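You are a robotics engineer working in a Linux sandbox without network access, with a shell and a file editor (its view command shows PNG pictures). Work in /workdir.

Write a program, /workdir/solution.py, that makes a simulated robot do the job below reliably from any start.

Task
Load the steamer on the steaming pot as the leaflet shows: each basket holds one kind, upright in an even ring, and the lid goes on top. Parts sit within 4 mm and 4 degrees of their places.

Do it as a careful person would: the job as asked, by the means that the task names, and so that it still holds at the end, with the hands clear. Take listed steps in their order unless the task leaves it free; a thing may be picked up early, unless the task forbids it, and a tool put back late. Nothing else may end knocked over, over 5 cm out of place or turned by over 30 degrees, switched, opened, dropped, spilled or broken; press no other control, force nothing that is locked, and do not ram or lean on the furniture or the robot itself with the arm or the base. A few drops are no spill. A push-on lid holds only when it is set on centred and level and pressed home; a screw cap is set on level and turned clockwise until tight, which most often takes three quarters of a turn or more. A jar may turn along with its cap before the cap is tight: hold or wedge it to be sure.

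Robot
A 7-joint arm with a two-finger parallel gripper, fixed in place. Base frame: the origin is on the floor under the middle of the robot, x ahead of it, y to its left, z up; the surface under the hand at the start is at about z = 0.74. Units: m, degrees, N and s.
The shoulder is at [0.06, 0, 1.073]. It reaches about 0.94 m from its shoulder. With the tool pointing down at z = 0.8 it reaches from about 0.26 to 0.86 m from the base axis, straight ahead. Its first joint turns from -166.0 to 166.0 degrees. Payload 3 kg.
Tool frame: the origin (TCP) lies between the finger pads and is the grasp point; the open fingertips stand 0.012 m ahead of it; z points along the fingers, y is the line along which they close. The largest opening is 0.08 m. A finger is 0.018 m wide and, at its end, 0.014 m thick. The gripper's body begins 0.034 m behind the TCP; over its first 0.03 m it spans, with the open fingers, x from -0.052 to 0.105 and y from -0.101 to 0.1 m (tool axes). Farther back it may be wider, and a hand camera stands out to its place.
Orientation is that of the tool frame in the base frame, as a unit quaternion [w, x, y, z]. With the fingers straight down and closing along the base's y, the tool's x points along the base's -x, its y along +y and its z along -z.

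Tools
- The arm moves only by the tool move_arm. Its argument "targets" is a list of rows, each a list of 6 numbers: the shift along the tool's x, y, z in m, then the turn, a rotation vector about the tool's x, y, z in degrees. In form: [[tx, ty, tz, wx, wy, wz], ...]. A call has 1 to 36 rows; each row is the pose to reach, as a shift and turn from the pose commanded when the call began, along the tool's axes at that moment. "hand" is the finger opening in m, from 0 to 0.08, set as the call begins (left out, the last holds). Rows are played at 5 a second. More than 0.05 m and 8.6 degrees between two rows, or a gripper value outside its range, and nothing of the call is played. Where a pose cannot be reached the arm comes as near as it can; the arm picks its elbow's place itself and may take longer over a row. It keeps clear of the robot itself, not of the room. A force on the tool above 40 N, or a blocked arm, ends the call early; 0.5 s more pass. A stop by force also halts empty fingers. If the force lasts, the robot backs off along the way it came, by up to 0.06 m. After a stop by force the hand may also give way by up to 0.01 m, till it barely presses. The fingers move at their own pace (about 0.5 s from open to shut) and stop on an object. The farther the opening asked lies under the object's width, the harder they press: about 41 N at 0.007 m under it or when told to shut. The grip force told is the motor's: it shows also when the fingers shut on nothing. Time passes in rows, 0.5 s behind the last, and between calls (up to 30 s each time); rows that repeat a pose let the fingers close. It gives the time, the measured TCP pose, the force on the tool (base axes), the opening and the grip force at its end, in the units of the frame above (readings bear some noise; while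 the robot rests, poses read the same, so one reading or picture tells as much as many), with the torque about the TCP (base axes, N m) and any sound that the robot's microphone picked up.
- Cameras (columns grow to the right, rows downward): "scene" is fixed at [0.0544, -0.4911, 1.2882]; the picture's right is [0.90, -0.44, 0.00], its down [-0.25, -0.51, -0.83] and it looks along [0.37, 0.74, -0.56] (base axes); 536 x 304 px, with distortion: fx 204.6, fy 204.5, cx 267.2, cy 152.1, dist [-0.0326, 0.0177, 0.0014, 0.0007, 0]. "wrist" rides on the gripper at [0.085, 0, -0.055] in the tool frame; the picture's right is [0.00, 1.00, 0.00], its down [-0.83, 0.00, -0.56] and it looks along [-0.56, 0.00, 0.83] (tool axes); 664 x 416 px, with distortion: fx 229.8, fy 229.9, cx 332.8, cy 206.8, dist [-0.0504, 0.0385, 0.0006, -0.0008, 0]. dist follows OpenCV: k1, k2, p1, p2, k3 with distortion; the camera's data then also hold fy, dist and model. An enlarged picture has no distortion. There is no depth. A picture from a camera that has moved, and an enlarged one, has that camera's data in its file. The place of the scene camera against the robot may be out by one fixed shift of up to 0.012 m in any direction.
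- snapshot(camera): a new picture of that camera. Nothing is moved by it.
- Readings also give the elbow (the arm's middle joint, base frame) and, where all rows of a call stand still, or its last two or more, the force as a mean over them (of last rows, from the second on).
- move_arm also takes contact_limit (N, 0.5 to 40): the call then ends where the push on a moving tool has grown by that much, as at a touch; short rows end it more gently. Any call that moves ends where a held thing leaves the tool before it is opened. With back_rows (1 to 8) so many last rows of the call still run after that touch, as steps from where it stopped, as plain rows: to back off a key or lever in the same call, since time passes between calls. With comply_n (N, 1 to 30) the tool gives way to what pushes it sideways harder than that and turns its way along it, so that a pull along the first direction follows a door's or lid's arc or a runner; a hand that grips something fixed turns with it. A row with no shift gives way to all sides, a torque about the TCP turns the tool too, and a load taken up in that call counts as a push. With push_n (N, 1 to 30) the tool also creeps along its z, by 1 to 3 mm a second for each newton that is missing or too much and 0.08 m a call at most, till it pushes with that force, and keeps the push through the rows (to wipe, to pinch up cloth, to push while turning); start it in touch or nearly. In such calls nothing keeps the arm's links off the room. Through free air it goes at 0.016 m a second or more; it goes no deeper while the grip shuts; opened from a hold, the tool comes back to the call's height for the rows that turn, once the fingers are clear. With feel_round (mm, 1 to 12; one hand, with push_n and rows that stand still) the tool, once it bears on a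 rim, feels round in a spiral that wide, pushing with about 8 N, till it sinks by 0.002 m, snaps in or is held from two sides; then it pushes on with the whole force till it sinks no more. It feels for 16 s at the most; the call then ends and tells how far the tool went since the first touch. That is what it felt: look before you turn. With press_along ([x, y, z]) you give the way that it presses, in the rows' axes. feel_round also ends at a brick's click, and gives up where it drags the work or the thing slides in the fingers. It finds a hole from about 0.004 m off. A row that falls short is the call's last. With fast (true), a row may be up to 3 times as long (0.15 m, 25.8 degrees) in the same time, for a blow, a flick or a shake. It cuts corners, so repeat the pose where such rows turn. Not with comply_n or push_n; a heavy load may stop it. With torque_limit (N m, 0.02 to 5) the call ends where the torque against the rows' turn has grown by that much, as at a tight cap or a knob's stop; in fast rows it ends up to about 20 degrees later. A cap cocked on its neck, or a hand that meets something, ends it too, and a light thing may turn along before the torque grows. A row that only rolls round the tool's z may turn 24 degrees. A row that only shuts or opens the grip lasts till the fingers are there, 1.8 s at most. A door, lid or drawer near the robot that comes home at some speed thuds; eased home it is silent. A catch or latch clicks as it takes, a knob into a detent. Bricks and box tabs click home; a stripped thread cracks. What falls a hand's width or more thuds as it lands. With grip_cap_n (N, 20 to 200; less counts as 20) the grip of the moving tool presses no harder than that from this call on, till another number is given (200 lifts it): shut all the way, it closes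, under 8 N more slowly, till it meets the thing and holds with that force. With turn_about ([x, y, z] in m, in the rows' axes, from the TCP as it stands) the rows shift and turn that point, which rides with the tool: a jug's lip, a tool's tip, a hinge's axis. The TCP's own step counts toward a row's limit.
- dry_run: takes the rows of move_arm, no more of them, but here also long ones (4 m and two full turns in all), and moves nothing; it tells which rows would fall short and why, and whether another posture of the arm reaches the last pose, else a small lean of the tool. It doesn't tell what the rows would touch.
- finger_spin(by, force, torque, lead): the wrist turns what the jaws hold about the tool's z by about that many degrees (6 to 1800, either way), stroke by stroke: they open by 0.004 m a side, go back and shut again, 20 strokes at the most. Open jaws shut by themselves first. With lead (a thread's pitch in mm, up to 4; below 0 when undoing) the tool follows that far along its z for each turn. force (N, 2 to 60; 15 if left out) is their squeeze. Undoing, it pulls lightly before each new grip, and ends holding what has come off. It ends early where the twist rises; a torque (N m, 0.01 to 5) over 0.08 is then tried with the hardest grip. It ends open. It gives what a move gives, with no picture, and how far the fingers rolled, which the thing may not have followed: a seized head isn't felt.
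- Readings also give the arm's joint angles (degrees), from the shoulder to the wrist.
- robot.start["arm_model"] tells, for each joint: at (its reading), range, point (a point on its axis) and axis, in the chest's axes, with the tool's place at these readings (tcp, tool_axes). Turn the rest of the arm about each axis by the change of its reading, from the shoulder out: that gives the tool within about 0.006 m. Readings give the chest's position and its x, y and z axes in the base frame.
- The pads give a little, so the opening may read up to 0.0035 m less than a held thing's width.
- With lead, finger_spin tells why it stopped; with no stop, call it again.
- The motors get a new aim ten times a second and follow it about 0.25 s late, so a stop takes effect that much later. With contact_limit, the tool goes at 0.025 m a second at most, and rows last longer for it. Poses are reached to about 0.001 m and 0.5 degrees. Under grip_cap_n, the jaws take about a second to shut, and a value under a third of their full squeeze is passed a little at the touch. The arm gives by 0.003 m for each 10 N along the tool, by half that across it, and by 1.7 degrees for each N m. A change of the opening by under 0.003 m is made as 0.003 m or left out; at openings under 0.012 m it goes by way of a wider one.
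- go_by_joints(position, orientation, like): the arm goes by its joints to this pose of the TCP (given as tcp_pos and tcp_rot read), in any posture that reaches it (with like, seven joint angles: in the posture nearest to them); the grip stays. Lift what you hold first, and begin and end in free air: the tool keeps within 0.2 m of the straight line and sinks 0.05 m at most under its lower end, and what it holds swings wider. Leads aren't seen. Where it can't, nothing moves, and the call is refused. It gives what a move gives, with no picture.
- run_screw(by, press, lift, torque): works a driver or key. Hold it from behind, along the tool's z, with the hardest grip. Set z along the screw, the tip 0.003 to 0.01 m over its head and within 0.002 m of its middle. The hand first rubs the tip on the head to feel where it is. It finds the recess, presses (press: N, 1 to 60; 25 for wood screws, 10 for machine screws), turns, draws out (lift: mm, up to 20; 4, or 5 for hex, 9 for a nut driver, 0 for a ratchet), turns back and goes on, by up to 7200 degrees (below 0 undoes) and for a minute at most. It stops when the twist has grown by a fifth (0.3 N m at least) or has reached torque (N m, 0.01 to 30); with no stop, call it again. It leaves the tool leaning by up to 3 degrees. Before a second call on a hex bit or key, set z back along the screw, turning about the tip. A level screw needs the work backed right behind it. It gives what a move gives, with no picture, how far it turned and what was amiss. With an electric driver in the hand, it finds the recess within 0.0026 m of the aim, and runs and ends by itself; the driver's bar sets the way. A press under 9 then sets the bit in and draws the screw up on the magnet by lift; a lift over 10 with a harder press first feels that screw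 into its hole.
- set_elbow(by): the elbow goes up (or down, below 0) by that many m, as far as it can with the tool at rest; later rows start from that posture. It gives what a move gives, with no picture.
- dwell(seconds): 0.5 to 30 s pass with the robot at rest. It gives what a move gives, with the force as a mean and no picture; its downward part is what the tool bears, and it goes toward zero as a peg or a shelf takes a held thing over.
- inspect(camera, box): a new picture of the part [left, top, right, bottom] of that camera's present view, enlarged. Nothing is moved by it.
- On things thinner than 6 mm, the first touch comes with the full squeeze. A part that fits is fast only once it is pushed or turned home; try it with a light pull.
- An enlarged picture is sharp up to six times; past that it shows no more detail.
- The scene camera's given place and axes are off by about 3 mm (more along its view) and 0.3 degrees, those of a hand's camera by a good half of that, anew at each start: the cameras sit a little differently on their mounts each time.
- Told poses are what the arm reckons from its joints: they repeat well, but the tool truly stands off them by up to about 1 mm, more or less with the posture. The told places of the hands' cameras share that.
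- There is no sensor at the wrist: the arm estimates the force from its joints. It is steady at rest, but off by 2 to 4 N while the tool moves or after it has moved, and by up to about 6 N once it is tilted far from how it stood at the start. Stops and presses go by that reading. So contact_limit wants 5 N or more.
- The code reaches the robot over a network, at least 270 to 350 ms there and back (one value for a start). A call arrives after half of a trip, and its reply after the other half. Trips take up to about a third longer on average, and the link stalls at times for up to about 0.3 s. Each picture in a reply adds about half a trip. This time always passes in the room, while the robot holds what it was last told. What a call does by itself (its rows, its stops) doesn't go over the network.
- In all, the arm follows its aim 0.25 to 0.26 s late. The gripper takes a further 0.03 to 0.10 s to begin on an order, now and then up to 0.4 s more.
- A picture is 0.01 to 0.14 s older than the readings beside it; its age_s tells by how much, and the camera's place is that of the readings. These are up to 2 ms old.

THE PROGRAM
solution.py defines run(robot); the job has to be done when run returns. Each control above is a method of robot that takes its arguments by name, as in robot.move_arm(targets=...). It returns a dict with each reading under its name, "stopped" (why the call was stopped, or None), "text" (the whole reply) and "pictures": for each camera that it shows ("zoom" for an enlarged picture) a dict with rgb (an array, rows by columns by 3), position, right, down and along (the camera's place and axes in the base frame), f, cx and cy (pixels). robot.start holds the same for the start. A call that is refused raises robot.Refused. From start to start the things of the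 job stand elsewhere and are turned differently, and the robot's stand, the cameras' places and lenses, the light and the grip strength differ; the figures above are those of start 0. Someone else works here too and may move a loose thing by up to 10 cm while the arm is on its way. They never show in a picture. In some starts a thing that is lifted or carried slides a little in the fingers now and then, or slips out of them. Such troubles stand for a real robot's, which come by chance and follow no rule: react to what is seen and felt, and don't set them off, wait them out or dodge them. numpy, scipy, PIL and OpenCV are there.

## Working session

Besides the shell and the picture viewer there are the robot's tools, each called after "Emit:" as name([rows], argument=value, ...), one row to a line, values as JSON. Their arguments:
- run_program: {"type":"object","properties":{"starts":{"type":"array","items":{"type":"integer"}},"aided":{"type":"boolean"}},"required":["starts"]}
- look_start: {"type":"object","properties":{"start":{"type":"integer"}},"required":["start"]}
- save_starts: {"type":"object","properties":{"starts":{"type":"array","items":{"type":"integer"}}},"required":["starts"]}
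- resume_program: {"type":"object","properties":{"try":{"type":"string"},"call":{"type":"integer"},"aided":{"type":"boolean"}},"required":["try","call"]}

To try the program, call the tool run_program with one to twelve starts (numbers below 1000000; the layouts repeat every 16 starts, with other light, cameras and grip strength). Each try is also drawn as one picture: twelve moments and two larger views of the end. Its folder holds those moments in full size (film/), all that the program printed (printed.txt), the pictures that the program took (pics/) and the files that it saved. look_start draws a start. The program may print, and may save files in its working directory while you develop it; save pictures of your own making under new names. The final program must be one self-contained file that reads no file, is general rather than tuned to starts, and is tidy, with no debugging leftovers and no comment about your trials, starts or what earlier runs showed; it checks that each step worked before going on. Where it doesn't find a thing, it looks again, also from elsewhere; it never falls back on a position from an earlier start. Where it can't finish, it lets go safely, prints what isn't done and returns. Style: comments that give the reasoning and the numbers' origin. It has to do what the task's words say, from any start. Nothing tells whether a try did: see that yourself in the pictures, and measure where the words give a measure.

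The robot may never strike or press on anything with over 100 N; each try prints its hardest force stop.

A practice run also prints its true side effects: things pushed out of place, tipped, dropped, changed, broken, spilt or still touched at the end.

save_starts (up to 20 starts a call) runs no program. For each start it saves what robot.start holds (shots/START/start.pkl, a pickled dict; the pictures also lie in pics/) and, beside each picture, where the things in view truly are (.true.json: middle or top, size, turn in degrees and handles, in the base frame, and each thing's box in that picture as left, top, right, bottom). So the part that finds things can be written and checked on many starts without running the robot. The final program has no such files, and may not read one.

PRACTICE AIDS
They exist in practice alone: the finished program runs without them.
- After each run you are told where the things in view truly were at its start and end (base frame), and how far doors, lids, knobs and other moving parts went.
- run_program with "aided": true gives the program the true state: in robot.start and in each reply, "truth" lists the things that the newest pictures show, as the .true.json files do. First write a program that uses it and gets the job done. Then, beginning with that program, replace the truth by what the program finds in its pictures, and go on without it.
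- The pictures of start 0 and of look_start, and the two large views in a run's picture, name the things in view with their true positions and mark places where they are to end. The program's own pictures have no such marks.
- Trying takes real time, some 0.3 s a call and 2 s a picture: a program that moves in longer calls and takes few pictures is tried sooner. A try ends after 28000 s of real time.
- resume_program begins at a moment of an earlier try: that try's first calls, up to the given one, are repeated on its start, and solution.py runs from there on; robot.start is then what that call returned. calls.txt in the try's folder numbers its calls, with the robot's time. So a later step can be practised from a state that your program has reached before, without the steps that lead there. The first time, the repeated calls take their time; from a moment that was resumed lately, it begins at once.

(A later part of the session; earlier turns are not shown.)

```bash
cd /workdir && ls runs/*/log.txt; for f in $(ls runs/*/log.txt); do echo "=== $f"; head -14 $f | cut -c1-210; done; sed -n 12,60p work/x6.py | cut -c1-220; cat work/x7.py | cut -c1-220
```

```text
runs/026_start51/log.txt
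runs/026_start53/log.txt
runs/027_start47/log.txt
runs/027_start51/log.txt
runs/027_start53/log.txt
runs/027_start57/log.txt
runs/028_start47/log.txt
runs/028_start51/log.txt
runs/028_start53/log.txt
runs/029_start47/log.txt
runs/029_start51/log.txt
runs/029_start53/log.txt
runs/030_start51/log.txt
runs/031_start47/log.txt
runs/031_start51/log.txt
runs/032_start47/log.txt
runs/032_start49/log.txt
runs/032_start53/log.txt
=== runs/026_start51/log.txt
['every row is in reach', 'pictures', 'stopped', 'text']
['pictures', 'stopped', 'taken', 'text']
"time: 7.2\ntcp_pos: [0.5003, -0.1122, 1.0314]\ntcp_rot: [0.0, 0.0, 1.0, 0.0]\nforce: [0.0, 0.0, 0.0]\nmean force: [-0.03, 0.01, 0.03]\nwrist_torque: [-0.01, -0.01, 0.01]\nfinger_gap: 0.0283\ngrip_force: 0.0\nj
20 45 28 still 0.00:46.2/0.0 1.60:28.3/0.0 3.00:28.3/0.1 4.50:28.3/0.1 5.80:28.3/0.1 7.20:28.3/0.0
20 45 28 still 0.00:45.4/0.1 2.20:27.3/0.0 3.50:27.3/0.1 4.90:27.3/0.0 6.30:27.3/0.1 7.60:27.3/0.0
20 45 28 still 0.00:45.4/0.1 1.50:30.4/0.0 2.80:27.3/0.1 4.20:27.3/0.1 5.60:27.3/0.1 7.00:27.3/0.0
20 45 28 still 0.00:45.4/0.1 1.40:27.7/0.0 2.80:27.7/0.1 4.20:27.7/0.1 5.60:27.7/0.0 6.90:27.7/0.0
20 45 28 shift 0.00:44.7/0.0 1.10:29.8/0.0 2.40:29.8/0.0 3.80:29.8/0.1 5.20:29.8/0.0 6.60:29.8/0.0
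20 45 28 shift 0.00:44.7/0.0 1.60:29.8/0.0 3.00:26.9/0.0 4.30:26.9/0.0 5.70:26.9/0.0 7.10:26.9/0.1
20 45 28 shift 0.00:44.7/0.1 1.70:28.3/0.2 3.00:27.3/0.0 4.50:27.3/0.0 5.80:27.3/0.0 7.10:27.3/0.1
20 45 28 shift 0.00:45.4/0.0 1.10:31.1/0.1 2.40:27.9/0.0 3.80:27.9/0.0 5.20:27.9/0.0 6.60:27.9/0.0
20 34 28 still 0.00:34.0/0.2 1.20:27.9/0.0 2.60:27.9/0.0 4.00:27.9/0.1 5.30:27.9/0.0 6.70:27.9/0.1
20 34 28 still 0.00:34.0/0.1 1.30:29.0/0.1 2.70:29.0/0.1 4.10:29.0/0.0 5.40:29.0/0.0 6.80:29.0/0.0
20 34 28 still 0.00:34.0/0.1 1.30:29.0/0.0 2.70:29.0/0.0 4.00:29.0/0.1 5.40:29.0/0.1 6.80:29.0/0.1
=== runs/026_start53/log.txt
['every row is in reach', 'pictures', 'stopped', 'text']
['pictures', 'stopped', 'taken', 'text']
"time: 5.9\ntcp_pos: [0.4846, -0.0275, 0.9984]\ntcp_rot: [0.0, 0.0, 1.0, 0.0]\nforce: [0.0, -0.1, 0.0]\nmean force: [0.02, -0.01, 0.0]\nwrist_torque: [0.02, 0.0, 0.0]\nfinger_gap: 0.029\ngrip_force: 0.1\njoint 
20 45 28 still 0.00:45.0/0.1 1.30:29.0/0.1 2.60:29.0/0.0 3.90:29.0/0.0 5.20:29.0/0.0 6.60:29.0/0.0
20 45 28 still 0.00:45.0/0.1 1.40:27.6/0.1 2.70:27.6/0.1 4.10:27.6/0.0 5.40:27.6/0.1 6.70:27.6/0.1
20 45 28 still 0.00:44.5/0.1 1.40:28.6/0.1 2.80:28.6/0.1 4.10:28.6/0.0 5.40:28.6/0.0 6.70:28.6/0.0
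20 45 28 still 0.00:44.5/0.0 1.40:30.1/0.1 2.70:27.1/0.0 4.00:27.1/0.0 5.30:27.1/0.1 6.60:27.1/0.1
20 45 28 shift 0.00:45.1/0.1 1.50:27.8/0.1 2.90:27.8/0.1 4.20:27.8/0.2 5.50:27.8/0.1 6.80:27.8/0.0
20 45 28 shift 0.00:44.7/0.0 1.50:28.6/0.1 2.80:28.6/0.0 4.20:28.6/0.0 5.50:28.6/0.0 6.80:28.6/0.2
20 45 28 shift 0.00:44.7/0.2 1.00:28.6/0.2 2.30:28.6/0.0 3.60:28.6/0.1 4.90:28.6/0.0 6.30:28.6/0.0
20 45 28 shift 0.00:44.7/0.1 1.60:27.1/0.0 2.90:27.1/0.2 4.20:27.1/0.0 5.60:27.1/0.1 6.90:27.1/0.1
20 34 28 still 0.00:34.2/0.1 1.20:28.2/0.1 2.60:28.2/0.0 3.90:28.2/0.0 5.20:28.2/0.1 6.50:28.2/0.1
20 34 28 still 0.00:34.2/0.1 1.20:28.2/0.0 2.50:28.2/0.0 3.90:28.2/0.2 5.20:28.2/0.1 6.50:28.2/0.1
20 34 28 still 0.00:34.2/0.0 1.00:28.2/0.0 2.30:28.2/0.0 3.60:28.2/0.0 5.00:28.2/0.0 6.30:28.2/0.1
=== runs/027_start47/log.txt
# A yellow dumpling [784. 263. 749.]
A y 28.0 44.4/0.0 27.2/20.3 28.4/1.6
A y 28.0 44.4/0.1 27.8/3.2 27.8/2.2
A y 28.0 44.8/0.1 28.0/2.8 27.8/2.4
A y 28.0 44.8/0.2 28.4/2.0 28.4/1.3
A y 28.0 45.4/0.0 27.8/2.5! 27.8/1.6
A y 28.0 44.8/0.0 28.0/2.5 27.8/2.4
A y 28.0 44.8/0.1 28.0/2.6 27.6/2.6
A y 28.0 44.8/0.0 28.4/1.5 28.4/1.5
A y 28.0 45.4/0.1 27.8/2.6! 27.8/2.0
A y 28.0 44.8/0.1 28.6/1.3 28.4/1.2
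A y 28.0 45.4/0.1 28.0/2.4 27.8/1.6
A y 28.0 44.8/0.1 28.4/1.6 28.4/1.7
A y 28.0 45.4/0.0 27.8/2.3! 27.8/2.2
=== runs/027_start51/log.txt
# A yellow dumpling [687. 323. 751.]
A y 28.0 44.7/0.1 22.5/16.7 28.1/0.1
A y 28.0 45.1/0.0 30.2/0.1 27.3/0.2
A y 28.0 45.4/0.0 27.3/0.0 27.3/0.0
A y 28.0 45.4/0.0 27.9/0.0 27.9/0.1
A y 28.0 44.9/0.1 30.4/0.0 27.5/0.0
A y 28.0 44.5/0.0 29.4/0.2 29.4/0.0
A y 28.0 44.5/0.0 29.6/0.0 29.6/0.0
A y 28.0 44.5/0.0 29.8/0.0 27.1/0.4
A y 28.0 44.9/0.1 30.7/0.0 27.5/0.2
A y 28.0 44.5/0.1 27.9/0.1 27.9/0.1
A y 28.0 44.9/0.0 29.8/0.0 27.1/0.4
A y 28.0 44.9/0.3 28.3/0.0 28.3/0.0
A y 28.0 45.4/0.1 27.5/0.1 27.5/0.1
=== runs/027_start53/log.txt
# A yellow dumpling [592. 320. 750.]
A y 28.0 44.9/0.2 27.8/2.1! 27.8/1.7
A y 28.0 44.7/0.1 27.4/1.6! 27.6/2.1
A y 28.0 44.5/0.1 27.6/2.6! 27.6/2.7
A y 28.0 44.5/0.1 27.9/3.2 27.8/2.0
A y 28.0 44.7/0.1 27.9/2.3 27.6/2.0
A y 28.0 44.5/0.0 27.6/2.2! 27.4/2.0
A y 28.0 44.5/0.2 27.4/1.8! 28.3/0.4
A y 28.0 45.4/0.0 29.5/0.1 29.5/0.1
A y 28.0 44.5/0.0 24.4/15.9 28.1/0.7
A y 28.0 45.1/0.1 28.2/1.3 28.1/1.0
A y 28.0 45.0/0.1 29.5/0.1 29.5/0.1
A y 28.0 44.5/0.0 29.1/0.1 29.1/0.0
A y 28.0 45.1/0.0 29.5/0.0 29.5/0.0
=== runs/027_start57/log.txt
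# A yellow dumpling [472. 152. 750.]
A y 28.0 44.6/0.1 28.3/2.3 28.3/2.4
A y 28.0 45.1/0.0 28.6/1.6 28.6/1.6
A y 28.0 44.6/0.0 27.6/3.5 27.6/2.9
A y 28.0 44.4/0.1 27.6/3.1! 27.6/2.4
A y 28.0 44.4/0.1 27.6/2.7 27.6/2.9
A y 28.0 44.4/0.2 27.6/3.0! 27.6/3.1
A y 28.0 44.4/0.0 27.6/3.4 27.6/2.9
A y 28.0 44.4/0.1 27.6/3.4 27.6/3.8
A y 28.0 45.6/0.0 27.6/3.1 27.6/2.6
A y 28.0 45.6/0.1 27.6/3.5 27.6/2.5
A y 28.0 44.4/0.1 27.6/3.1 27.6/2.8
A y 28.0 44.4/0.0 27.6/3.3 27.6/3.3
A y 28.0 44.4/0.1 27.6/2.9 27.6/3.4
=== runs/028_start47/log.txt
skip the yellow dumpling is not where it was
# A yellow dumpling [678. 161. 749.]
A y 32.0 32.4/0.1>32.4/0.1 32.4/0.0>32.4/0.0 32.4/0.0>32.4/0.1 32.4/0.0>32.4/0.0
A y 31.4 31.6/0.0>31.6/0.0 31.6/0.0>31.6/0.0 31.6/0.1>31.6/0.1 31.6/0.1>31.6/0.0
A y 30.8 30.4/0.1>30.4/0.1 30.4/0.0>30.4/0.0 30.4/0.0>30.4/0.0 30.4/0.1>30.4/0.0
A y 30.2 30.4/0.0>30.4/0.1 30.4/0.2>30.4/0.1 30.4/0.0>30.4/0.1 30.4/0.0>30.4/0.1
A y 29.6 29.6/0.2>29.6/0.1 29.6/0.0>29.8/0.6 30.0/0.3>29.8/0.8 30.0/0.1>30.0/0.2
A y 29.0 27.8/2.6>27.8/2.5 29.2/0.9>29.2/0.7 28.2/3.3>27.6/2.3 29.2/0.8>29.2/0.5
A y 28.4 28.8/1.4>28.8/1.5 27.8/2.5!>27.8/2.7 25.2/2.2!>28.6/0.7 24.2/12.4!>28.8/1.4
A y 27.8 27.6/2.8!>27.6/2.7 27.8/2.5!>27.6/2.3 24.0/13.3!>28.2/1.4 27.6/2.5!>27.6/2.7
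# B yellow dumpling [654. 210. 749.]
B y 32.0 32.4/0.1>32.4/0.0 32.4/0.1>32.4/0.0 32.4/0.0>32.4/0.0 32.4/0.1>32.4/0.0
B y 31.4 31.6/0.0>31.6/0.1 31.6/0.0>31.6/0.0 31.6/0.0>31.6/0.0 31.6/0.0>31.6/0.0
B y 30.8 30.6/0.4>30.6/0.2 30.6/0.0>30.6/0.2 30.6/0.1>30.6/0.0 30.6/0.1>30.6/0.1
=== runs/028_start51/log.txt
# A yellow dumpling [687. 323. 750.]
A y 32.0 31.7/0.1>31.7/0.1 31.7/0.1>31.7/0.1 31.7/0.1>31.7/0.1 31.7/0.1>31.7/0.0
A y 31.4 31.7/0.0>31.7/0.2 31.7/0.1>31.7/0.0 31.7/0.1>31.7/0.2 31.7/0.1>31.7/0.1
A y 30.8 30.9/0.1>30.9/0.0 30.9/0.0>30.9/0.1 30.9/0.1>30.9/0.1 30.9/0.0>30.9/0.1
A y 30.2 29.8/0.2>29.8/0.5 30.0/0.1>30.0/0.4 30.0/0.1>30.0/0.0 30.0/0.2>30.0/0.1
A y 29.6 30.0/0.0>30.0/0.0 30.0/0.1>30.0/0.0 30.0/0.1>30.0/0.1 30.0/0.1>30.0/0.0
A y 29.0 28.8/0.1>28.8/0.0 28.8/0.0>28.8/0.0 28.8/0.0>28.8/0.1 28.8/0.0>28.8/0.0
A y 28.4 28.8/0.1>28.8/0.0 28.8/0.1>28.8/0.1 28.8/0.0>28.8/0.0 28.8/0.0>28.8/0.0
A y 27.8 27.7/0.3>27.7/0.2 27.7/0.0>27.7/0.1 27.7/0.0>27.7/0.2 27.7/0.0>27.7/0.1
A y 27.2 26.9/0.6>26.9/0.5 27.1/1.3>27.1/0.9 27.3/0.0>27.3/0.1 27.3/0.1>27.3/0.4
A y 26.6 26.5/1.3>26.7/1.4 26.7/0.0>26.7/0.1 26.7/0.2>26.7/0.1 26.7/0.1>26.7/0.1
A y 26.0 25.8/0.8>25.8/0.1 25.8/0.4>25.8/0.1 26.0/0.3>26.0/0.2 26.0/0.3>26.0/0.0
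A y 25.4 25.2/0.5>25.2/0.8 25.4/0.8>25.4/0.5 25.4/0.4>25.6/0.7 25.4/0.1>25.4/0.1
# B yellow dumpling [703. 260. 750.]
=== runs/028_start53/log.txt
# A yellow dumpling [592. 319. 750.]
A y 32.0 31.9/0.0>31.9/0.0 31.9/0.1>31.9/0.1 31.9/0.0>31.9/0.1 31.9/0.1>31.9/0.2
A y 31.4 30.9/0.1>30.9/0.1 30.9/0.2>30.9/0.1 30.9/0.1>30.9/0.0 30.9/0.0>30.9/0.1
A y 30.8 30.9/0.1>30.9/0.0 30.9/0.0>30.9/0.0 30.9/0.1>30.9/0.1 30.9/0.1>30.9/0.0
A y 30.2 30.0/0.1>30.0/0.5 30.0/0.1>30.0/0.1 30.0/0.0>30.0/0.1 30.0/0.0>30.0/0.0
A y 29.6 30.0/0.0>30.0/0.0 30.0/0.2>30.0/0.1 30.0/0.1>30.0/0.0 30.0/0.0>30.0/0.1
A y 29.0 27.9/2.4>27.8/2.4 29.0/0.5>29.0/0.5 27.6/2.5>27.6/2.2 29.0/0.9>29.0/1.0
A y 28.4 28.5/1.8!>28.5/1.3 24.4/14.4>28.6/0.2 24.1/14.4>28.8/0.5 27.0/1.9>27.1/2.0
A y 27.8 23.8/14.5>28.1/0.8 26.6/3.1>26.6/2.3 27.8/0.8>27.8/1.1 27.6/0.1>27.9/0.0
A y 27.2 27.3/0.9!>27.3/0.5 23.4/14.7>27.6/0.8 27.8/0.0>27.8/0.4 27.4/1.5>27.4/0.7
A y 26.6 27.0/1.3>27.0/0.8 26.2/2.0!>26.2/2.0 26.8/2.0>26.8/1.2 26.4/2.1>26.2/2.1
A y 26.0 26.0/2.6!>26.0/2.2 26.2/2.9>26.1/2.7 26.2/2.1>26.2/2.1 26.2/1.8>26.2/2.3
# B yellow dumpling [411.  39. 739.]
B y 32.0 32.3/0.1>32.3/0.1 32.3/0.1>32.3/0.1 32.3/0.1>32.3/0.0 32.3/0.1>32.3/0.0
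=== runs/029_start47/log.txt
# yellow dumpling [784. 263. 750.] delta 2.0
off 0 28.4/0.0 | 28.4/0.3! 28.4/0.0 dFz 2.3 stopped in row 4: the force on the tool changed by as much as was asked; the commanded pose now lies on the row's line, as far along as the tool got | 28.4/0.2 28.4/0
off 0 29.2/0.2 | 29.2/0.1! 29.2/0.0 dFz 1.2 stopped in row 5: the force on the tool changed by as much as was asked; the commanded pose now lies on the row's line, as far along as the tool got | 29.2/0.1 29.2/0
off 1 28.6/0.1 | 28.6/0.0! 28.6/0.0 dFz 1.8 stopped in row 4: the force on the tool changed by as much as was asked; the commanded pose now lies on the row's line, as far along as the tool got | 28.6/0.1 28.6/0
off -2 29.2/0.0 | 29.2/0.2! 29.2/0.0 dFz 0.6 stopped in row 6: the force on the tool changed by as much as was asked; the commanded pose now lies on the row's line, as far along as the tool got | 29.2/0.1 29.2/
off 0 28.4/0.1 | 28.6/0.5! 28.4/0.0 dFz 1.5 stopped in row 5: the force on the tool changed by as much as was asked; the commanded pose now lies on the row's line, as far along as the tool got | 28.4/0.0 28.4/0
# yellow dumpling [678. 161. 750.] delta 3.0
off 0 28.0/0.1 | 28.4/0.1! 28.4/0.1 dFz 3.3 stopped in row 5: the force on the tool changed by as much as was asked; the commanded pose now lies on the row's line, as far along as the tool got | 28.0/0.1 28.0/0
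off 0 28.4/0.0 | 28.4/0.1! 28.4/0.0 dFz 1.2 stopped in row 6: the force on the tool changed by as much as was asked; the commanded pose now lies on the row's line, as far along as the tool got | 28.4/0.0 28.4/0
tilted 90.108840638184
# yellow dumpling [654. 210. 749.] delta 4.0
off 0 26.8/0.0 | 26.8/0.1! 26.8/0.7 dFz 2.3 stopped in row 5: the force on the tool changed by as much as was asked; the commanded pose now lies on the row's line, as far along as the tool got | 26.8/0.2 26.8/0
tilted 89.99031217864638
skip the green dumpling is not where it was
=== runs/029_start51/log.txt
# yellow dumpling [687. 323. 750.] delta 2.0
off 0 28.8/0.0 | 28.8/0.1! 28.8/0.4 dFz 0.0 stopped in row 4: the force on the tool changed by as much as was asked; the commanded pose now lies on the row's line, as far along as the tool got | 28.8/0.1 28.8/0
off 0 29.4/0.0 | 29.4/0.0! 29.4/0.1 dFz 1.8 stopped in row 5: the force on the tool changed by as much as was asked; the commanded pose now lies on the row's line, as far along as the tool got | 29.4/0.1 29.4/0
off 1 29.0/0.1 | 29.0/0.3! 29.0/0.1 dFz 3.3 stopped in row 6: the force on the tool changed by as much as was asked; the commanded pose now lies on the row's line, as far along as the tool got | 29.0/0.1 29.0/0
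tilted 86.63903154760081
# yellow dumpling [703. 260. 750.] delta 3.0
off 0 28.1/0.2 | 28.1/0.1! 28.1/0.3 dFz 1.1 stopped in row 5: the force on the tool changed by as much as was asked; the commanded pose now lies on the row's line, as far along as the tool got | 28.1/0.0 28.1/0
off 0 28.3/0.0 | 28.3/0.1! 28.3/0.3 dFz 3.4 stopped in row 6: the force on the tool changed by as much as was asked; the commanded pose now lies on the row's line, as far along as the tool got | 28.3/0.1 28.3/0
tilted 89.97855316741872
# yellow dumpling [701. 439. 740.] delta 4.0
off 0 27.3/0.1 | 27.3/0.1! 27.3/0.4 dFz 1.0 stopped in row 4: the force on the tool changed by as much as was asked; the commanded pose now lies on the row's line, as far along as the tool got | 27.3/0.0 27.3/0
off 0 27.3/0.1 | 27.5/0.2! 27.3/0.1 dFz 1.7 stopped in row 6: the force on the tool changed by as much as was asked; the commanded pose now lies on the row's line, as far along as the tool got | 27.3/0.0 27.3/0
tilted 89.74030209384703
# yellow dumpling [470. 122. 741.] delta 2.0
=== runs/029_start53/log.txt
# yellow dumpling [592. 319. 750.] delta 2.0
off 0 28.6/0.0 | 28.6/0.2! 28.8/0.1 dFz 4.1 stopped in row 4: the force on the tool changed by as much as was asked; the commanded pose now lies on the row's line, as far along as the tool got | 28.6/0.1 28.6/0
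off 0 29.0/0.1 | 29.0/0.0! 29.0/0.2 dFz -0.7 stopped in row 5: the force on the tool changed by as much as was asked; the commanded pose now lies on the row's line, as far along as the tool got | 29.0/0.0 29.0/
tilted 45.99352331849927
# yellow dumpling [411.  39. 740.] delta 3.0
off 0 27.6/0.1 | 27.8/0.1! 27.6/0.1 dFz -0.4 stopped in row 3: the force on the tool changed by as much as was asked; the commanded pose now lies on the row's line, as far along as the tool got | 27.6/0.1 27.6/
off 0 27.8/0.0 | 27.6/0.1! 27.8/0.0 dFz 1.2 stopped in row 3: the force on the tool changed by as much as was asked; the commanded pose now lies on the row's line, as far along as the tool got | 27.8/0.0 27.8/0
off 1 27.8/0.0 | 27.8/0.1! 27.8/0.0 dFz -1.2 stopped in row 5: the force on the tool changed by as much as was asked; the commanded pose now lies on the row's line, as far along as the tool got | 27.8/0.1 27.8/
skip the yellow dumpling is not where it was
# green dumpling [365. 206. 750.] delta 4.0
off 0 34.0/0.0 | 43.9/0.1! 34.2/1.0 dFz -0.4 stopped in row 6: the force on the tool changed by as much as was asked; the commanded pose now lies on the row's line, as far along as the tool got | 34.2/0.8 34.2/
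off 0 33.4/0.1 | 34.0/1.4! 34.0/1.0 dFz -2.3 stopped in row 6: the force on the tool changed by as much as was asked; the commanded pose now lies on the row's line, as far along as the tool got | 34.0/1.0 34.0/
off 1 34.0/0.2 | 31.5/16.2! 29.3/11.4 dFz -1.1 stopped in row 7: the force on the tool changed by as much as was asked; the commanded pose now lies on the row's line, as far along as the tool got | 34.3/1.3 34.
off -2 34.3/0.1 | 34.5/0.1! 34.3/0.1 dFz 0.0 stopped in row 5: the force on the tool changed by as much as was asked; the commanded pose now lies on the row's line, as far along as the tool got | 34.3/0.1 34.3/
=== runs/030_start51/log.txt
# yellow dumpling [687. 323. 750.] force 2 by -6
   '2]\nmean force: [0.63, 0.96, 0.22]\nwrist_torque: [-0.11, 0.23, -0.19]\nfinger_gap: 0.0286\ngrip_force: 0.0\njoint angles: [19.1, 52.3, 9.8, 86.0, -11.6, 42.5, -32.3]\nelbow: [0.3389, 0.1111, 1.202]\nchest 
28.6/0.0 4.9s [0.    5.914] 28.6/0.0 28.6/0.1 28.6/0.0 28.6/0.1 | 28.6/0.0 28.6/0.1 ([0.1, -0.2, 32.4], 0)
skip the yellow dumpling is not where it was
# yellow dumpling [703. 260. 750.] force 3 by -60
   ']\nmean force: [0.66, 0.18, -0.81]\nwrist_torque: [0.05, 0.17, -0.07]\nfinger_gap: 0.0309\ngrip_force: 0.0\njoint angles: [6.1, 51.9, 18.5, 89.4, -21.8, 42.1, -81.0]\nelbow: [0.3518, 0.0579, 1.206]\nchest p
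30.9/0.0 6.5s [7.00000e-04 5.99722e+01] 30.9/0.1 30.9/0.0 30.9/0.1 30.9/0.1 | 30.9/0.0 30.9/0.0 ([0.0, -0.2, 32.2], 0)
skip the yellow dumpling is not where it was
# yellow dumpling [701. 439. 740.] force 2 by -120
   ', -0.32]\nfinger_gap: 0.0178\ngrip_force: 16.9\njoint angles: [20.1, 71.8, 26.6, 54.3, -29.7, 59.5, -132.8]\nelbow: [0.3511, 0.1461, 1.1011]\nchest position: [0.0001, -0.0001, 1.0729]\nchest axes: [[1.0, 0.
17.8/16.9! 8.4s [4.300000e-03 1.199904e+02] 10.9/37.5 10.9/37.9 10.9/37.8 10.9/37.7 | 10.9/37.4 10.9/37.7 ([-9.3, 116.3, 26.6], 0)
skip the yellow dumpling is not where it was
# yellow dumpling [470. 122. 740.] force 2 by -6
   '6]\nmean force: [0.92, 1.64, 0.66]\nwrist_torque: [-0.17, 0.09, -0.17]\nfinger_gap: 0.0313\ngrip_force: 0.1\njoint angles: [17.5, 23.2, -0.4, 148.0, 3.4, 8.9, -51.9]\nelbow: [0.2509, 0.0599, 1.3309]\nchest 
=== runs/031_start47/log.txt
# white bun [600. 251. 749.]
one pad 43.6/0.0 43.6/0.1 43.6/0.1 43.6/0.0 43.6/0.0 43.6/0.1 43.6/0.1 43.6/0.1 43.6/0.1 43.6/0.0 43.6/0.1 43.6/0.1 43.6/0.1 43.6/0.1 43.6/0.1 43.6/0.0
0:42.4/0.1,0.1,0.2,0.0 -1:40.6/0.2,0.1,0.2,0.7 | 40.6/0.5 40.6/0.7 ([-0.5, 0.2, -1.8], 0) ([-0.5, -0.2, -1.9], 0) ([-0.3, -0.5, -2.2], 1)
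0:41.6/0.0,0.0,0.0,0.1 -1:40.8/0.4,0.4,0.4,0.5 | 40.8/0.5 40.8/0.8 ([0.6, -0.4, -0.7], 0) ([-0.0, -0.1, -0.8], 0) ([0.2, 0.0, -0.7], 0)
0:41.6/0.0,0.1,0.0,0.1 -1:40.8/0.1,0.1,0.2,0.1 -2:39.8,40.0/0.5,0.1,0.6,0.2 -3:38.8,39.2/0.1,0.8,0.9,1.2 | 39.2/0.1 39.2/0.6 ([1.1, -0.2, -1.1], 0) ([0.9, 0.1, -0.7], 0) ([1.1, -0.4, -1.9], 0)
# white bun [668. 287. 749.]
one pad 43.2/0.0 43.2/0.0 43.2/0.1 43.2/0.1 43.2/0.0 43.2/0.1 43.2/0.0 43.2/0.0 43.2/0.0 43.2/0.1 43.2/0.0 43.2/0.2 43.2/0.0 43.2/0.0 43.2/0.1 43.2/0.1
0:42.2/0.0,0.0,0.1,0.1 -1:41.2/0.0,0.0,0.1,0.0 -2:40.4/0.8,0.7,0.7,0.6 | 40.4/0.1 40.4/0.6 ([2.3, -0.3, -0.4], 0) ([2.5, 0.0, -0.4], 1) ([1.6, -0.5, -0.8], 0)
0:42.4/0.0,0.2,0.1,0.2 -1:41.4/0.1,0.1,0.0,0.0 -2:38.4,41.2/2.0,0.0,0.1,0.0 -3:38.8/1.2,1.1,1.2,1.5 | 38.8/1.2 38.8/1.0 ([3.4, 0.1, -0.1], 0) ([2.9, -0.9, -0.3], 1) ([3.0, 0.1, 0.3], 0)
0:41.6/0.0,0.0,0.1,0.0 -1:40.8/0.1,0.0,0.4,0.1 -2:39.8/0.8,0.3,0.4,0.3 | 39.8/0.3 39.8/0.0 ([2.0, -0.2, -0.5], 0) ([1.5, -0.8, -0.9], 1) ([2.3, 0.1, -0.7], 1)
# white bun [800. 132. 740.]
0:41.8/0.1,0.0,0.0,0.1 -1:40.8/0.1,0.1,0.1,0.1 -2:40.0/0.6,0.0,0.0,0.1 -3:36.4,39.2/2.8,1.0,0.8,1.3 | 39.2/0.5 39.2/0.9 ([0.5, -0.1, -0.6], 0) ([-0.5, 0.7, -1.0], 0) ([0.2, -0.2, 2.5], 4)
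0:42.2/0.1,0.0,0.1,0.0 -1:41.2/0.0,0.1,0.1,0.0 -2:40.2,40.4/0.6,0.7,0.1,0.7 | 40.4/0.5 40.4/0.6 ([-0.1, 0.2, -0.6], 0) ([0.5, -0.7, -0.9], 0) ([0.0, 0.1, 0.2], 0)
0:42.4/0.0,0.2,0.0,0.0 -1:41.6/0.0,0.1,0.0,0.0 -2:38.2,41.2/1.7,0.0,0.0,0.0 -3:38.6/1.1,0.7,2.0,1.2 | 38.6/1.2 38.6/1.4 ([1.6, -0.8, -0.5], 0) ([1.3, -0.3, -0.3], 0) ([1.6, -0.4, -1.0], 0)
=== runs/031_start51/log.txt
# white bun [618. 197. 750.]
one pad 43.9/0.1 43.9/0.0 43.9/0.0 43.9/0.0 43.9/0.0 43.9/0.1 43.9/0.1 43.9/0.0 43.9/0.0 43.9/0.0 43.9/0.1 43.9/0.0 43.9/0.1 43.9/0.0 43.9/0.0 43.9/0.0
0:41.8/0.1,0.1,0.0,0.0 -1:40.7/0.0,0.1,0.1,0.2 -2:39.9/1.0,0.8,0.4,0.7 | 39.9/0.8 39.9/1.0 ([-1.2, 0.0, 0.3], 0) ([-1.4, -0.1, 0.8], 1) ([-0.8, -0.4, 0.2], 1)
0:42.0/0.0,0.0,0.0,0.0 -1:40.9/0.0,0.0,0.0,0.1 -2:39.9/0.2,0.4,0.2,0.2 -3:37.8/2.1,1.7,1.6,2.0 | 37.8/1.6 37.8/2.0 ([-0.6, 0.2, 0.4], 0) ([-1.7, -0.2, 0.4], 0) ([-1.8, 0.4, 1.6], 1)
0:41.8/0.0,0.0,0.2,0.0 -1:40.7/0.1,0.1,0.0,0.0 -2:39.9/0.6,0.3,0.5,1.0 | 39.9/1.0 39.9/0.4 ([-0.7, 0.4, -0.1], 0) ([-0.8, -0.1, 0.3], 0) ([-0.9, 0.4, 0.2], 0)
# white bun [701.  79. 740.]
one pad 43.9/0.1 43.9/0.0 43.9/0.0 43.9/0.2 43.9/0.1 43.9/0.0 43.9/0.1 43.9/0.0 43.9/0.1 43.9/0.0 43.9/0.0 43.9/0.0 43.9/0.1 43.9/0.0 43.9/0.1 43.9/0.0
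0:42.0/0.0,0.0,0.0,0.0 -1:40.9/0.0,0.1,0.1,0.0 -2:39.9/0.4,0.2,0.8,0.0 | 39.9/0.7 39.9/0.2 ([-5.5, 0.1, -0.0], 0) ([-6.1, -0.7, 0.1], 0) ([-6.0, -0.2, 0.4], 0)
0:42.0/0.0,0.2,0.0,0.1 -1:40.9/0.0,0.0,0.3,0.0 -2:39.9/0.2,0.1,0.2,0.4 -3:37.6,37.4/2.3,1.7,2.1,1.9 | 37.4/1.8 37.4/2.4 ([-4.6, -0.3, 0.1], 0) ([-4.5, -0.2, -0.5], 0) ([-5.0, 0.3, 0.3], 0)
0:42.2/0.1,0.0,0.0,0.0 -1:41.4/0.0,0.0,0.1,0.1 -2:40.3/0.6,0.5,0.1,0.0 -3:37.6/1.6,1.9,2.0,1.5 | 37.6/1.8 37.6/1.4 ([-5.9, -0.5, 0.3], 0) ([-5.8, -0.2, -0.3], 0) ([-6.1, 0.3, 0.3], 0)
# yellow dumpling [687. 323. 750.]
0:31.5/0.2,0.1,0.2,0.1 -1:30.4/0.0,0.1,0.1,0.0 -2:28.8/1.4,0.9,0.9,0.7 | 29.0/2.8 29.2/2.8 ([-0.2, 0.9, 0.9], 0) ([0.2, 0.5, 8.0], 0) ([-0.2, -0.3, 8.3], 0)
0:30.7/0.1,0.0,0.1,0.2 -1:29.8/0.3,0.2,0.2,0.7 | 29.8/1.1 29.8/0.8 ([1.2, 0.5, 2.7], 0) ([-0.2, 0.1, 8.7], 0) ([0.5, -0.4, 9.3], 1)
0:30.9/0.0,0.1,0.2,0.0 -1:29.8/0.2,0.2,0.5,0.5 | 29.8/0.2 29.8/0.7 ([0.2, -0.2, 1.7], 0) ([-0.1, 0.5, 10.8], 1) ([1.3, -0.0, 10.3], 0)
=== runs/032_start47/log.txt
# [784. 263. 750.]
30.2 17 30.4/0.33 max 0.5 slide 40 40 30.4/0.0 tilt 0 yaw -42 [0.031, 0.031, 0.031]
30.2 20 30.4/0.00 max 0.0 slide 40 40 30.4/0.0 tilt 0 yaw -44 [0.031, 0.031, 0.031]
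30.2 23 30.4/0.10 max 0.1 slide 40 40 30.4/0.0 tilt 0 yaw -44 [0.031, 0.031, 0.031]
30.2 26 30.4/0.03 max 0.1 slide 40 40 30.4/0.0 tilt 0 yaw -44 [0.031, 0.031, 0.031]
30.2 14 30.4/0.03 max 0.1 slide 40 40 30.4/0.1 tilt 0 yaw -44 [0.031, 0.031, 0.031]
30.2 30 30.4/0.13 max 0.2 slide 40 40 30.4/0.0 tilt 0 yaw -44 [0.031, 0.031, 0.031]
29.6 20 29.6/0.70 max 1.1 slide 4 4 29.8/0.8 tilt 0 yaw -44 [0.031, 0.031, 0.031]
29.6 26 29.8/0.53 max 0.7 slide -2 -1 29.8/1.1 tilt 0 yaw 45 [0.031, 0.031, 0.031]
29.6 17 30.0/0.40 max 0.5 slide 40 40 29.8/0.0 tilt 0 yaw 45 [0.031, 0.031, 0.031]
29.6 23 30.0/0.33 max 0.5 slide 40 40 29.8/0.0 tilt 0 yaw -44 [0.031, 0.031, 0.031]
29.6 30 30.0/0.20 max 0.4 slide 40 40 29.8/0.0 tilt 0 yaw 45 [0.031, 0.031, 0.031]
29.6 14 29.8/0.10 max 0.4 slide 40 40 29.8/0.2 tilt 0 yaw 45 [0.031, 0.031, 0.031]
29.0 30 27.6/2.23 max 2.5 slide 0 0 27.6/2.0 tilt 1 yaw 45 [0.031, 0.031, 0.031]
=== runs/032_start49/log.txt
# [ 555. -263.  750.]
30.2 20 30.2/0.60 max 0.8 slide 0 0 30.2/0.3 tilt 0 yaw 14 [0.031, 0.031, 0.031]
30.2 23 30.2/0.13 max 0.2 slide 40 40 30.2/0.0 tilt 0 yaw 15 [0.031, 0.031, 0.031]
30.2 14 30.2/0.07 max 0.1 slide 40 40 30.2/0.1 tilt 0 yaw 15 [0.031, 0.031, 0.031]
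30.2 26 30.2/0.10 max 0.1 slide 40 40 30.2/0.3 tilt 0 yaw 15 [0.031, 0.031, 0.031]
30.2 17 30.2/0.10 max 0.2 slide 40 40 30.2/0.1 tilt 0 yaw 15 [0.031, 0.031, 0.031]
30.2 30 30.2/0.03 max 0.1 slide 40 40 30.2/0.0 tilt 0 yaw 15 [0.031, 0.031, 0.031]
29.6 30 29.9/1.40 max 1.7 slide 0 0 29.9/1.6 tilt 0 yaw 15 [0.031, 0.031, 0.031]
29.6 17 29.9/0.43 max 0.7 slide 13 40 29.9/0.1 tilt 0 yaw 26 [0.031, 0.031, 0.031]
29.6 20 30.2/0.50 max 0.9 slide 40 40 29.9/0.1 tilt 0 yaw 24 [0.031, 0.031, 0.031]
29.6 14 28.4/2.07 max 2.2 slide -1 -1 28.4/2.0 tilt 0 yaw 22 [0.031, 0.031, 0.031]
29.6 23 29.5/0.60 max 0.7 slide 1 1 30.2/1.7 tilt 0 yaw 17 [0.031, 0.031, 0.031]
29.6 26 29.5/1.20 max 1.5 slide 1 0 29.5/1.0 tilt 0 yaw 17 [0.031, 0.031, 0.031]
29.0 26 29.2/1.13 max 1.3 slide 0 0 29.2/1.4 tilt 0 yaw 16 [0.031, 0.031, 0.031]
=== runs/032_start53/log.txt
# [592. 319. 750.]
30.2 30 30.7/0.10 max 0.2 slide 40 40 30.7/0.1 tilt 0 yaw -9 [0.031, 0.031, 0.031]
30.2 26 30.7/0.10 max 0.2 slide 40 40 30.7/0.0 tilt 0 yaw -9 [0.031, 0.031, 0.031]
30.2 20 30.7/0.13 max 0.2 slide 40 40 30.7/0.0 tilt 0 yaw -10 [0.031, 0.031, 0.031]
30.2 14 30.7/0.10 max 0.1 slide 40 40 30.7/0.1 tilt 0 yaw -10 [0.031, 0.031, 0.031]
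30.2 23 30.7/0.03 max 0.1 slide 40 40 30.7/0.1 tilt 0 yaw -10 [0.031, 0.031, 0.031]
30.2 17 30.7/0.07 max 0.1 slide 40 40 30.7/0.0 tilt 0 yaw -10 [0.031, 0.031, 0.031]
29.6 30 28.1/1.90 max 2.2 slide -1 -1 28.1/1.9 tilt 1 yaw -14 [0.031, 0.031, 0.031]
29.6 14 30.0/0.07 max 0.1 slide 40 40 30.0/0.0 tilt 0 yaw -16 [0.031, 0.031, 0.031]
29.6 26 30.0/0.30 max 0.5 slide 40 40 30.0/0.1 tilt 0 yaw -15 [0.031, 0.031, 0.031]
29.6 20 30.0/0.07 max 0.1 slide 40 40 30.0/0.1 tilt 0 yaw -15 [0.031, 0.031, 0.031]
29.6 17 30.0/0.13 max 0.2 slide 40 40 30.0/0.1 tilt 0 yaw -15 [0.031, 0.031, 0.031]
29.6 23 30.0/0.03 max 0.1 slide 40 40 30.0/0.0 tilt 0 yaw -15 [0.031, 0.031, 0.031]
29.0 17 29.3/1.10 max 1.4 slide 7 7 29.8/2.4 tilt 0 yaw -15 [0.031, 0.031, 0.031]
        T=robot.snapshot(camera='wrist').get('truth') or []
        T=[x for x in T if 'yellow' in x['name'] and apart(x['centre'],near)<.025]
        return T[0] if T else None
    kind=YELLOW
    for piece in job.candidates(kind,5):
        try:
            job.measure(piece)
            plan=piece.tilt<3 and job.plan_grip(piece,[0.0])
            if not plan: continue
            print('#',(piece.foot*1e3).round(),file=out)
            hand(.045); job.travel(backed(plan[0],APPROACH)); foot=piece.foot.copy()
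            for aim in (30.2,29.6,29.0):
                for h in rng.permutation([14,17,20,23,26,30]):
                    T=truth(foot)
                    if not T or T['tilt']>4: raise Setback('lost %s'%T)
                    foot[:2]=np.array(T['centre'][:2]); z0=T['centre'][2]
                    grip=make_pose(foot+h*MM*UP,plan[0][3]); up=backed(grip,.04)
                    go(up); go(grip,step=.01,contact_limit=10)
                    hand(aim*MM); F=[arm.reading['grip_force']]
                    for i in range(3): arm.settle(); F.append(arm.reading['grip_force'])
                    a='%.1f/%.2f max %.1f'%(arm.opening*1e3,np.mean(F[1:]),max(F))
                    go(up,step=.015); T=truth(foot); s1=(z0+.04-T['centre'][2])*1e3 if T else 99
                    go(backed(grip,.11),up); T=truth(foot); s2=(z0+.04-T['centre'][2])*1e3 if T else 99
                    print(aim,h,a,'slide %.0f %.0f'%(s1,s2),rd(),'tilt',T and T['tilt'],'yaw %.0f'%wrap(T['yaw']-grip[3],90) if T else '',T and T['size'],file=out)
                    if s2<25: go(backed(grip,(max(s2,0)+1)*MM),step=.01,contact_limit=10)
                    hand(.045); go(up,step=.015)
        except Setback as why: print('skip',why,file=out); hand(0.06); job.rise()


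def run(robot):
    robot.start['pictures']=robot.snapshot(camera='wrist')['pictures']
    job=Job(robot); arm=job.arm; s=job.scene
    class Far:
        def distance(s,p): return np.ones(p.shape[:-1])
        def excess(s,p): return np.ones(p.shape)
    s.clutter=s.leaflet=s.slate=Far()
    s.stack=[Thing(POT,np.array([.465,.346,.74]),UP,-42)]+[Thing(BASKET,np.array([.465,.346,.792+i*.048]),UP) for i in range(3)]
    s.loose=[Thing(YELLOW,np.array([.419,.124,.74]),UP)]
    print('before',arm.pose.round(3),arm.reading['joint angles'],arm.turned_over)
    t=arm.reading['time']; job.rise()
    print('after',arm.pose.round(3),arm.reading['joint angles'],arm.reading['time']-t,arm.reading['stopped'])
```

```bash
cd /workdir && for s in 51 53; do echo == $s; grep -v "^A" runs/028_start$s/log.txt | awk '/^#/{k=$3} k=="yellow"' | cut -c1-110 | head -48; done; grep "^200" runs/026_start51/log.txt | cut -c1-80 | head -24
```

```text
== 51
# A yellow dumpling [687. 323. 750.]
# B yellow dumpling [703. 260. 750.]
B y 32.0 31.5/0.0>31.5/0.0 31.5/0.1>31.5/0.1 31.5/0.1>31.5/0.2 31.5/0.1>31.5/0.0
B y 31.4 31.5/0.0>31.5/0.1 31.5/0.0>31.5/0.0 31.5/0.0>31.5/0.0 31.5/0.0>31.5/0.0
B y 30.8 30.7/0.0>30.7/0.7 30.7/0.4>30.7/0.0 30.9/0.4>30.9/0.2 30.9/0.4>30.9/0.8
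B y 30.2 30.0/0.8>30.0/1.0 30.0/0.6>30.0/0.8 29.8/0.1>29.8/0.1 29.8/0.2>29.8/0.1
B y 29.6 29.8/0.0>29.8/0.0 29.8/0.0>29.8/0.1 29.8/0.1>29.8/0.0 29.8/0.1>29.8/0.0
B y 29.0 29.0/0.4>29.0/0.7 29.0/0.7>29.0/0.6 29.2/0.1>29.2/0.5 29.2/0.1>29.2/0.1
B y 28.4 28.3/0.5>28.3/0.9 28.3/0.4>28.3/0.1 28.6/0.5>28.6/0.5 28.8/0.6>28.8/0.3
B y 27.8 27.7/0.1>27.7/0.0 27.7/0.0>27.7/0.1 27.7/0.1>27.7/0.0 27.7/0.0>27.7/0.1
B y 27.2 27.1/0.7>27.1/1.3 27.3/1.0>27.3/1.3 27.3/0.2>27.3/0.9 27.1/0.0>27.1/0.0
B y 26.6 26.2/0.3>26.2/0.4 26.5/0.5>26.5/1.2 26.5/0.4>26.5/0.9 26.7/0.7>26.7/0.4
B y 26.0 25.8/1.6!>25.8/1.0 26.0/0.8>26.0/1.1 26.2/0.0>26.2/0.0 26.2/0.0>26.2/0.1
B y 25.4 25.4/0.6>25.4/1.0 25.4/0.0>25.4/0.0 25.4/0.1>25.4/0.0 25.4/0.1>25.4/0.0
# C yellow dumpling [701. 439. 740.]
C y 32.0 31.5/0.0>31.5/0.1 31.5/0.1>31.5/0.0 31.5/0.1>31.5/0.0 31.5/0.1>31.5/0.0
C y 31.4 31.5/0.0>31.5/0.0 31.5/0.0>31.5/0.0 31.5/0.0>31.5/0.0 31.5/0.1>31.5/0.1
C y 30.8 30.4/0.1>30.4/0.0 30.4/0.1>30.4/0.1 30.4/0.1>30.4/0.0 30.4/0.0>30.4/0.0
C y 30.2 30.4/0.0>30.4/0.0 30.4/0.1>30.4/0.1 30.4/0.0>30.4/0.1 30.4/0.0>30.4/0.0
C y 29.6 29.6/0.9>29.6/0.3 29.8/0.1>29.6/0.2 29.8/0.4>29.8/0.5 29.8/0.0>29.8/0.5
C y 29.0 28.8/0.0>28.8/0.0 28.8/0.0>28.8/0.0 28.8/0.1>28.8/0.0 28.8/0.0>28.8/0.1
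C y 28.4 28.8/0.1>28.8/0.0 28.8/0.0>28.8/0.1 28.8/0.0>28.8/0.1 28.8/0.0>28.8/0.0
C y 27.8 27.9/0.3>27.7/0.5 27.9/0.1>27.9/0.6 27.9/0.8>27.9/0.7 27.5/0.2>27.5/0.1
C y 27.2 27.5/0.2>27.5/0.1 27.5/0.1>27.5/0.0 27.5/0.1>27.5/0.0 27.5/0.0>27.5/0.0
C y 26.6 26.7/0.0>26.7/0.0 26.7/0.1>26.7/0.0 26.7/0.0>26.7/0.0 26.7/0.0>26.7/0.2
C y 26.0 25.8/0.8>25.8/0.6 26.0/0.6>26.0/0.9 26.0/0.8>26.2/0.7 25.6/0.0>25.8/0.3
C y 25.4 23.7/2.2>23.7/2.4 23.7/2.3>23.7/2.8 23.9/3.2>23.5/2.5 23.7/3.2>23.7/3.4
# A yellow dumpling [470. 123. 740.]
# B yellow dumpling [631.  28. 740.]
B y 32.0 31.9/0.1>31.9/0.1 31.9/0.1>31.9/0.0 31.9/0.0>31.9/0.1 31.9/0.0>31.9/0.1
B y 31.4 31.1/0.0>31.1/0.1 31.1/0.1>31.1/0.1 31.1/0.0>31.1/0.1 31.1/0.0>31.1/0.0
B y 30.8 31.1/0.0>31.1/0.1 31.1/0.0>31.1/0.0 31.1/0.0>31.1/0.1 31.1/0.0>31.1/0.0
B y 30.2 30.0/0.0>30.0/0.4 30.0/0.1>30.0/0.5 30.2/0.1>30.2/0.3 30.2/0.9>30.2/0.2
B y 29.6 29.4/0.7>29.4/0.4 29.4/0.5>29.4/0.7 29.6/0.7>29.6/0.3 29.6/0.8>29.6/0.4
B y 29.0 28.8/1.0>29.0/0.7 28.8/0.1>28.8/0.0 28.8/0.1>28.8/0.1 28.8/0.1>28.8/0.1
B y 28.4 28.8/0.0>28.8/0.0 28.8/0.0>28.8/0.0 28.8/0.1>28.8/0.1 28.8/0.0>28.8/0.1
B y 27.8 27.9/0.7>27.9/0.8 27.9/0.2>27.9/0.3 27.9/0.3>27.9/0.2 28.1/0.3>28.1/0.3
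B y 27.2 27.3/0.0>27.3/0.0 27.3/0.0>27.3/0.0 27.3/0.1>27.3/0.0 27.3/0.1>27.3/0.1
B y 26.6 26.2/0.3>26.2/0.4 26.5/0.4>26.5/0.3 26.5/0.6>26.5/0.8 26.5/0.1>26.5/0.2
B y 26.0 25.6/0.2>25.6/0.6 25.8/0.7>25.8/0.0 25.8/0.8>25.8/0.7 26.0/0.9>26.0/0.6
B y 25.4 25.2/1.3>25.2/1.3 23.9/2.4>23.9/2.3 25.2/0.7!>25.2/1.2 23.9/2.8>23.9/2.3
== 53
# A yellow dumpling [592. 319. 750.]
# B yellow dumpling [411.  39. 739.]
B y 32.0 32.3/0.1>32.3/0.1 32.3/0.1>32.3/0.1 32.3/0.1>32.3/0.0 32.3/0.1>32.3/0.0
B y 31.4 31.2/0.2>31.2/0.1 31.2/0.2>31.2/0.1 31.2/0.0>31.2/0.0 31.2/0.1>31.2/0.1
B y 30.8 31.2/0.1>31.2/0.1 31.2/0.1>31.2/0.0 31.2/0.1>31.2/0.0 31.2/0.1>31.2/0.1
B y 30.2 30.1/0.1>30.1/0.1 30.1/0.0>30.1/0.2 30.1/0.1>30.1/0.0 30.1/0.0>30.1/0.1
B y 29.6 29.5/0.6>29.4/0.0 29.7/0.3>29.7/0.5 29.8/0.7>29.8/0.2 30.0/0.2>30.0/0.7
B y 29.0 29.3/0.4>29.3/0.9 28.1/3.3>27.6/2.6 29.0/0.7>29.0/0.5 29.3/0.6>29.3/0.6
B y 28.4 28.6/1.1>28.6/1.7 28.3/0.1>28.5/0.9 28.6/0.6>28.6/0.3 28.6/0.0>28.6/0.1
B y 27.8 28.1/1.1>28.1/0.8 26.7/2.8>26.6/2.0 27.9/0.7>27.8/0.7 24.1/2.0>27.9/0.8
B y 27.2 27.3/0.5>27.3/1.0 26.0/2.2>26.0/2.7 27.4/1.2>27.4/0.9 26.0/2.5>26.0/2.6
B y 26.6 23.6/2.2!>22.1/12.6 26.6/0.1>26.7/0.1 25.3/2.8>25.2/2.2 26.6/0.6>26.6/0.1
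B y 26.0 26.0/1.5>26.0/0.7 22.2/14.4>26.2/0.8 24.8/2.5>24.8/1.7 26.0/0.6>26.0/1.1
B y 25.4 25.6/1.4>25.5/0.6 22.2/16.2>22.9/18.3 24.4/2.5>24.1/2.6 25.5/0.8>25.5/1.4
# C yellow dumpling [759. 171. 740.]
C y 32.0 31.5/0.1>31.5/0.0 31.5/0.0>31.5/0.1 31.5/0.1>31.5/0.0 31.5/0.2>31.5/0.1
C y 31.4 31.5/0.1>31.5/0.1 31.5/0.1>31.5/0.0 31.5/0.0>31.5/0.0 31.5/0.1>31.5/0.0
C y 30.8 30.7/1.2>30.6/0.1 30.7/0.1>30.7/0.0 30.7/0.2>30.7/0.1 30.7/0.1>30.7/0.0
C y 30.2 30.7/0.1>30.7/0.0 29.8/1.0>29.8/0.3 30.1/0.9>30.0/0.1 30.1/0.6>30.1/0.4
C y 29.6 29.5/0.7>29.5/1.0 29.8/0.2>29.7/0.9 28.1/1.9>28.1/2.3 29.5/1.1>29.4/0.8
C y 29.0 29.3/0.1>29.1/0.2 27.4/2.0>27.4/2.4 27.4/2.2>27.4/2.2 27.4/1.9>27.4/1.8
C y 28.4 28.5/0.0>28.6/0.5 26.8/2.1>26.8/1.8 28.3/0.6>28.3/1.0 28.6/0.7>28.5/0.7
C y 27.8 28.1/0.7>28.1/0.7 27.8/0.1>28.1/0.7 26.4/2.7>26.2/2.3 27.8/1.0>27.8/1.3
C y 27.2 27.3/1.7>27.3/1.6 22.8/12.8>27.4/1.2 26.2/3.0>26.0/2.7 27.1/0.7>27.1/0.6
C y 26.6 26.8/1.4>26.8/1.4 26.8/0.8>25.3/21.1 25.5/2.1>25.5/2.2 26.8/1.4>26.8/1.4
C y 26.0 26.4/1.1>26.4/1.1 25.5/2.6!>25.5/2.6 24.4/4.0!>24.3/4.2 26.7/0.9>26.2/1.1
C y 25.4 25.8/1.5>25.8/2.2 24.4/1.2!>25.6/1.3 25.0/2.1!>25.0/2.1 25.6/2.1>25.6/1.6
200 45 28 still 0.00:44.9/0.0 1.30:27.9/0.0 2.70:27.9/0.0 4.10:27.9/0.0 5.40:27.
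200 45 28 still 0.00:44.9/0.0 1.40:27.9/0.1 2.80:27.9/0.0 4.10:27.9/0.1 5.60:27.
200 45 28 still 0.00:44.9/0.1 1.30:27.9/0.1 2.70:27.9/0.1 4.10:27.9/0.1 5.60:27.
200 45 28 still 0.00:44.9/0.0 1.20:27.9/0.0 2.60:27.9/0.1 3.90:27.9/0.1 5.40:27.
200 45 28 shift 0.00:44.9/0.1 1.60:27.9/0.1 3.00:27.9/0.1 4.40:27.9/0.0 5.80:27.
200 45 28 shift 0.00:44.9/0.0 1.20:27.9/0.0 2.60:27.9/0.2 3.90:27.9/0.1 5.30:27.
200 45 28 shift 0.00:44.9/0.0 1.70:27.9/0.1 3.10:27.9/0.1 4.50:27.9/0.1 5.90:27.
200 45 28 shift 0.00:44.9/0.1 1.70:27.9/0.0 3.00:27.9/0.0 4.40:27.9/0.1 5.90:27.
200 34 28 still 0.00:34.0/0.0 1.30:27.9/0.2 2.70:27.9/0.1 4.10:27.9/0.1 5.40:27.
200 34 28 still 0.00:34.0/0.0 1.30:27.9/0.1 2.80:27.9/0.2 4.20:27.9/0.1 5.60:27.
200 34 28 still 0.00:34.0/0.0 1.10:27.9/0.0 2.40:27.9/0.0 3.80:27.9/0.1 5.20:27.
200 34 28 still 0.00:34.0/0.0 1.30:27.9/0.0 2.60:27.9/0.0 4.00:27.9/0.0 5.40:27.
200 34 28 shift 0.00:34.0/0.1 1.60:27.9/0.1 3.10:27.9/0.1 4.40:27.9/0.0 5.80:27.
200 34 28 shift 0.00:34.0/0.1 1.50:27.9/0.0 3.00:27.9/0.1 4.40:27.9/0.0 5.80:27.
200 34 28 shift 0.00:34.0/0.1 1.10:27.9/0.1 2.50:27.9/0.1 3.80:27.9/0.0 5.20:27.
200 34 28 shift 0.00:34.0/0.1 1.60:27.9/0.1 3.00:27.9/0.0 4.40:27.9/0.1 5.70:27.
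200 31 28 still 0.00:31.1/0.0 1.10:27.9/0.0 2.50:27.9/0.0 3.90:27.9/0.1 5.20:27.
200 31 28 still 0.00:31.1/0.1 1.50:27.9/0.0 3.00:27.9/0.0 4.30:27.9/0.0 5.70:27.
200 31 28 still 0.00:31.1/0.1 1.60:27.9/0.1 2.90:27.9/0.1 4.30:27.9/0.1 5.70:27.
200 31 28 still 0.00:31.1/0.0 1.50:27.9/0.0 3.00:27.9/0.0 4.40:27.9/0.1 5.70:27.
200 31 28 shift 0.00:31.1/0.0 1.60:27.9/0.0 3.00:27.9/0.1 4.30:27.9/0.0 5.70:27.
200 31 28 shift 0.00:31.1/0.0 1.20:27.9/0.0 2.60:27.9/0.1 4.10:27.9/0.1 5.50:27.
200 31 28 shift 0.00:31.1/0.1 1.10:27.9/0.1 2.60:27.9/0.1 4.00:27.9/0.0 5.40:27.
200 31 28 shift 0.00:31.1/0.2 1.50:27.9/0.0 2.90:27.9/0.1 4.30:27.9/0.0 5.70:27.
```

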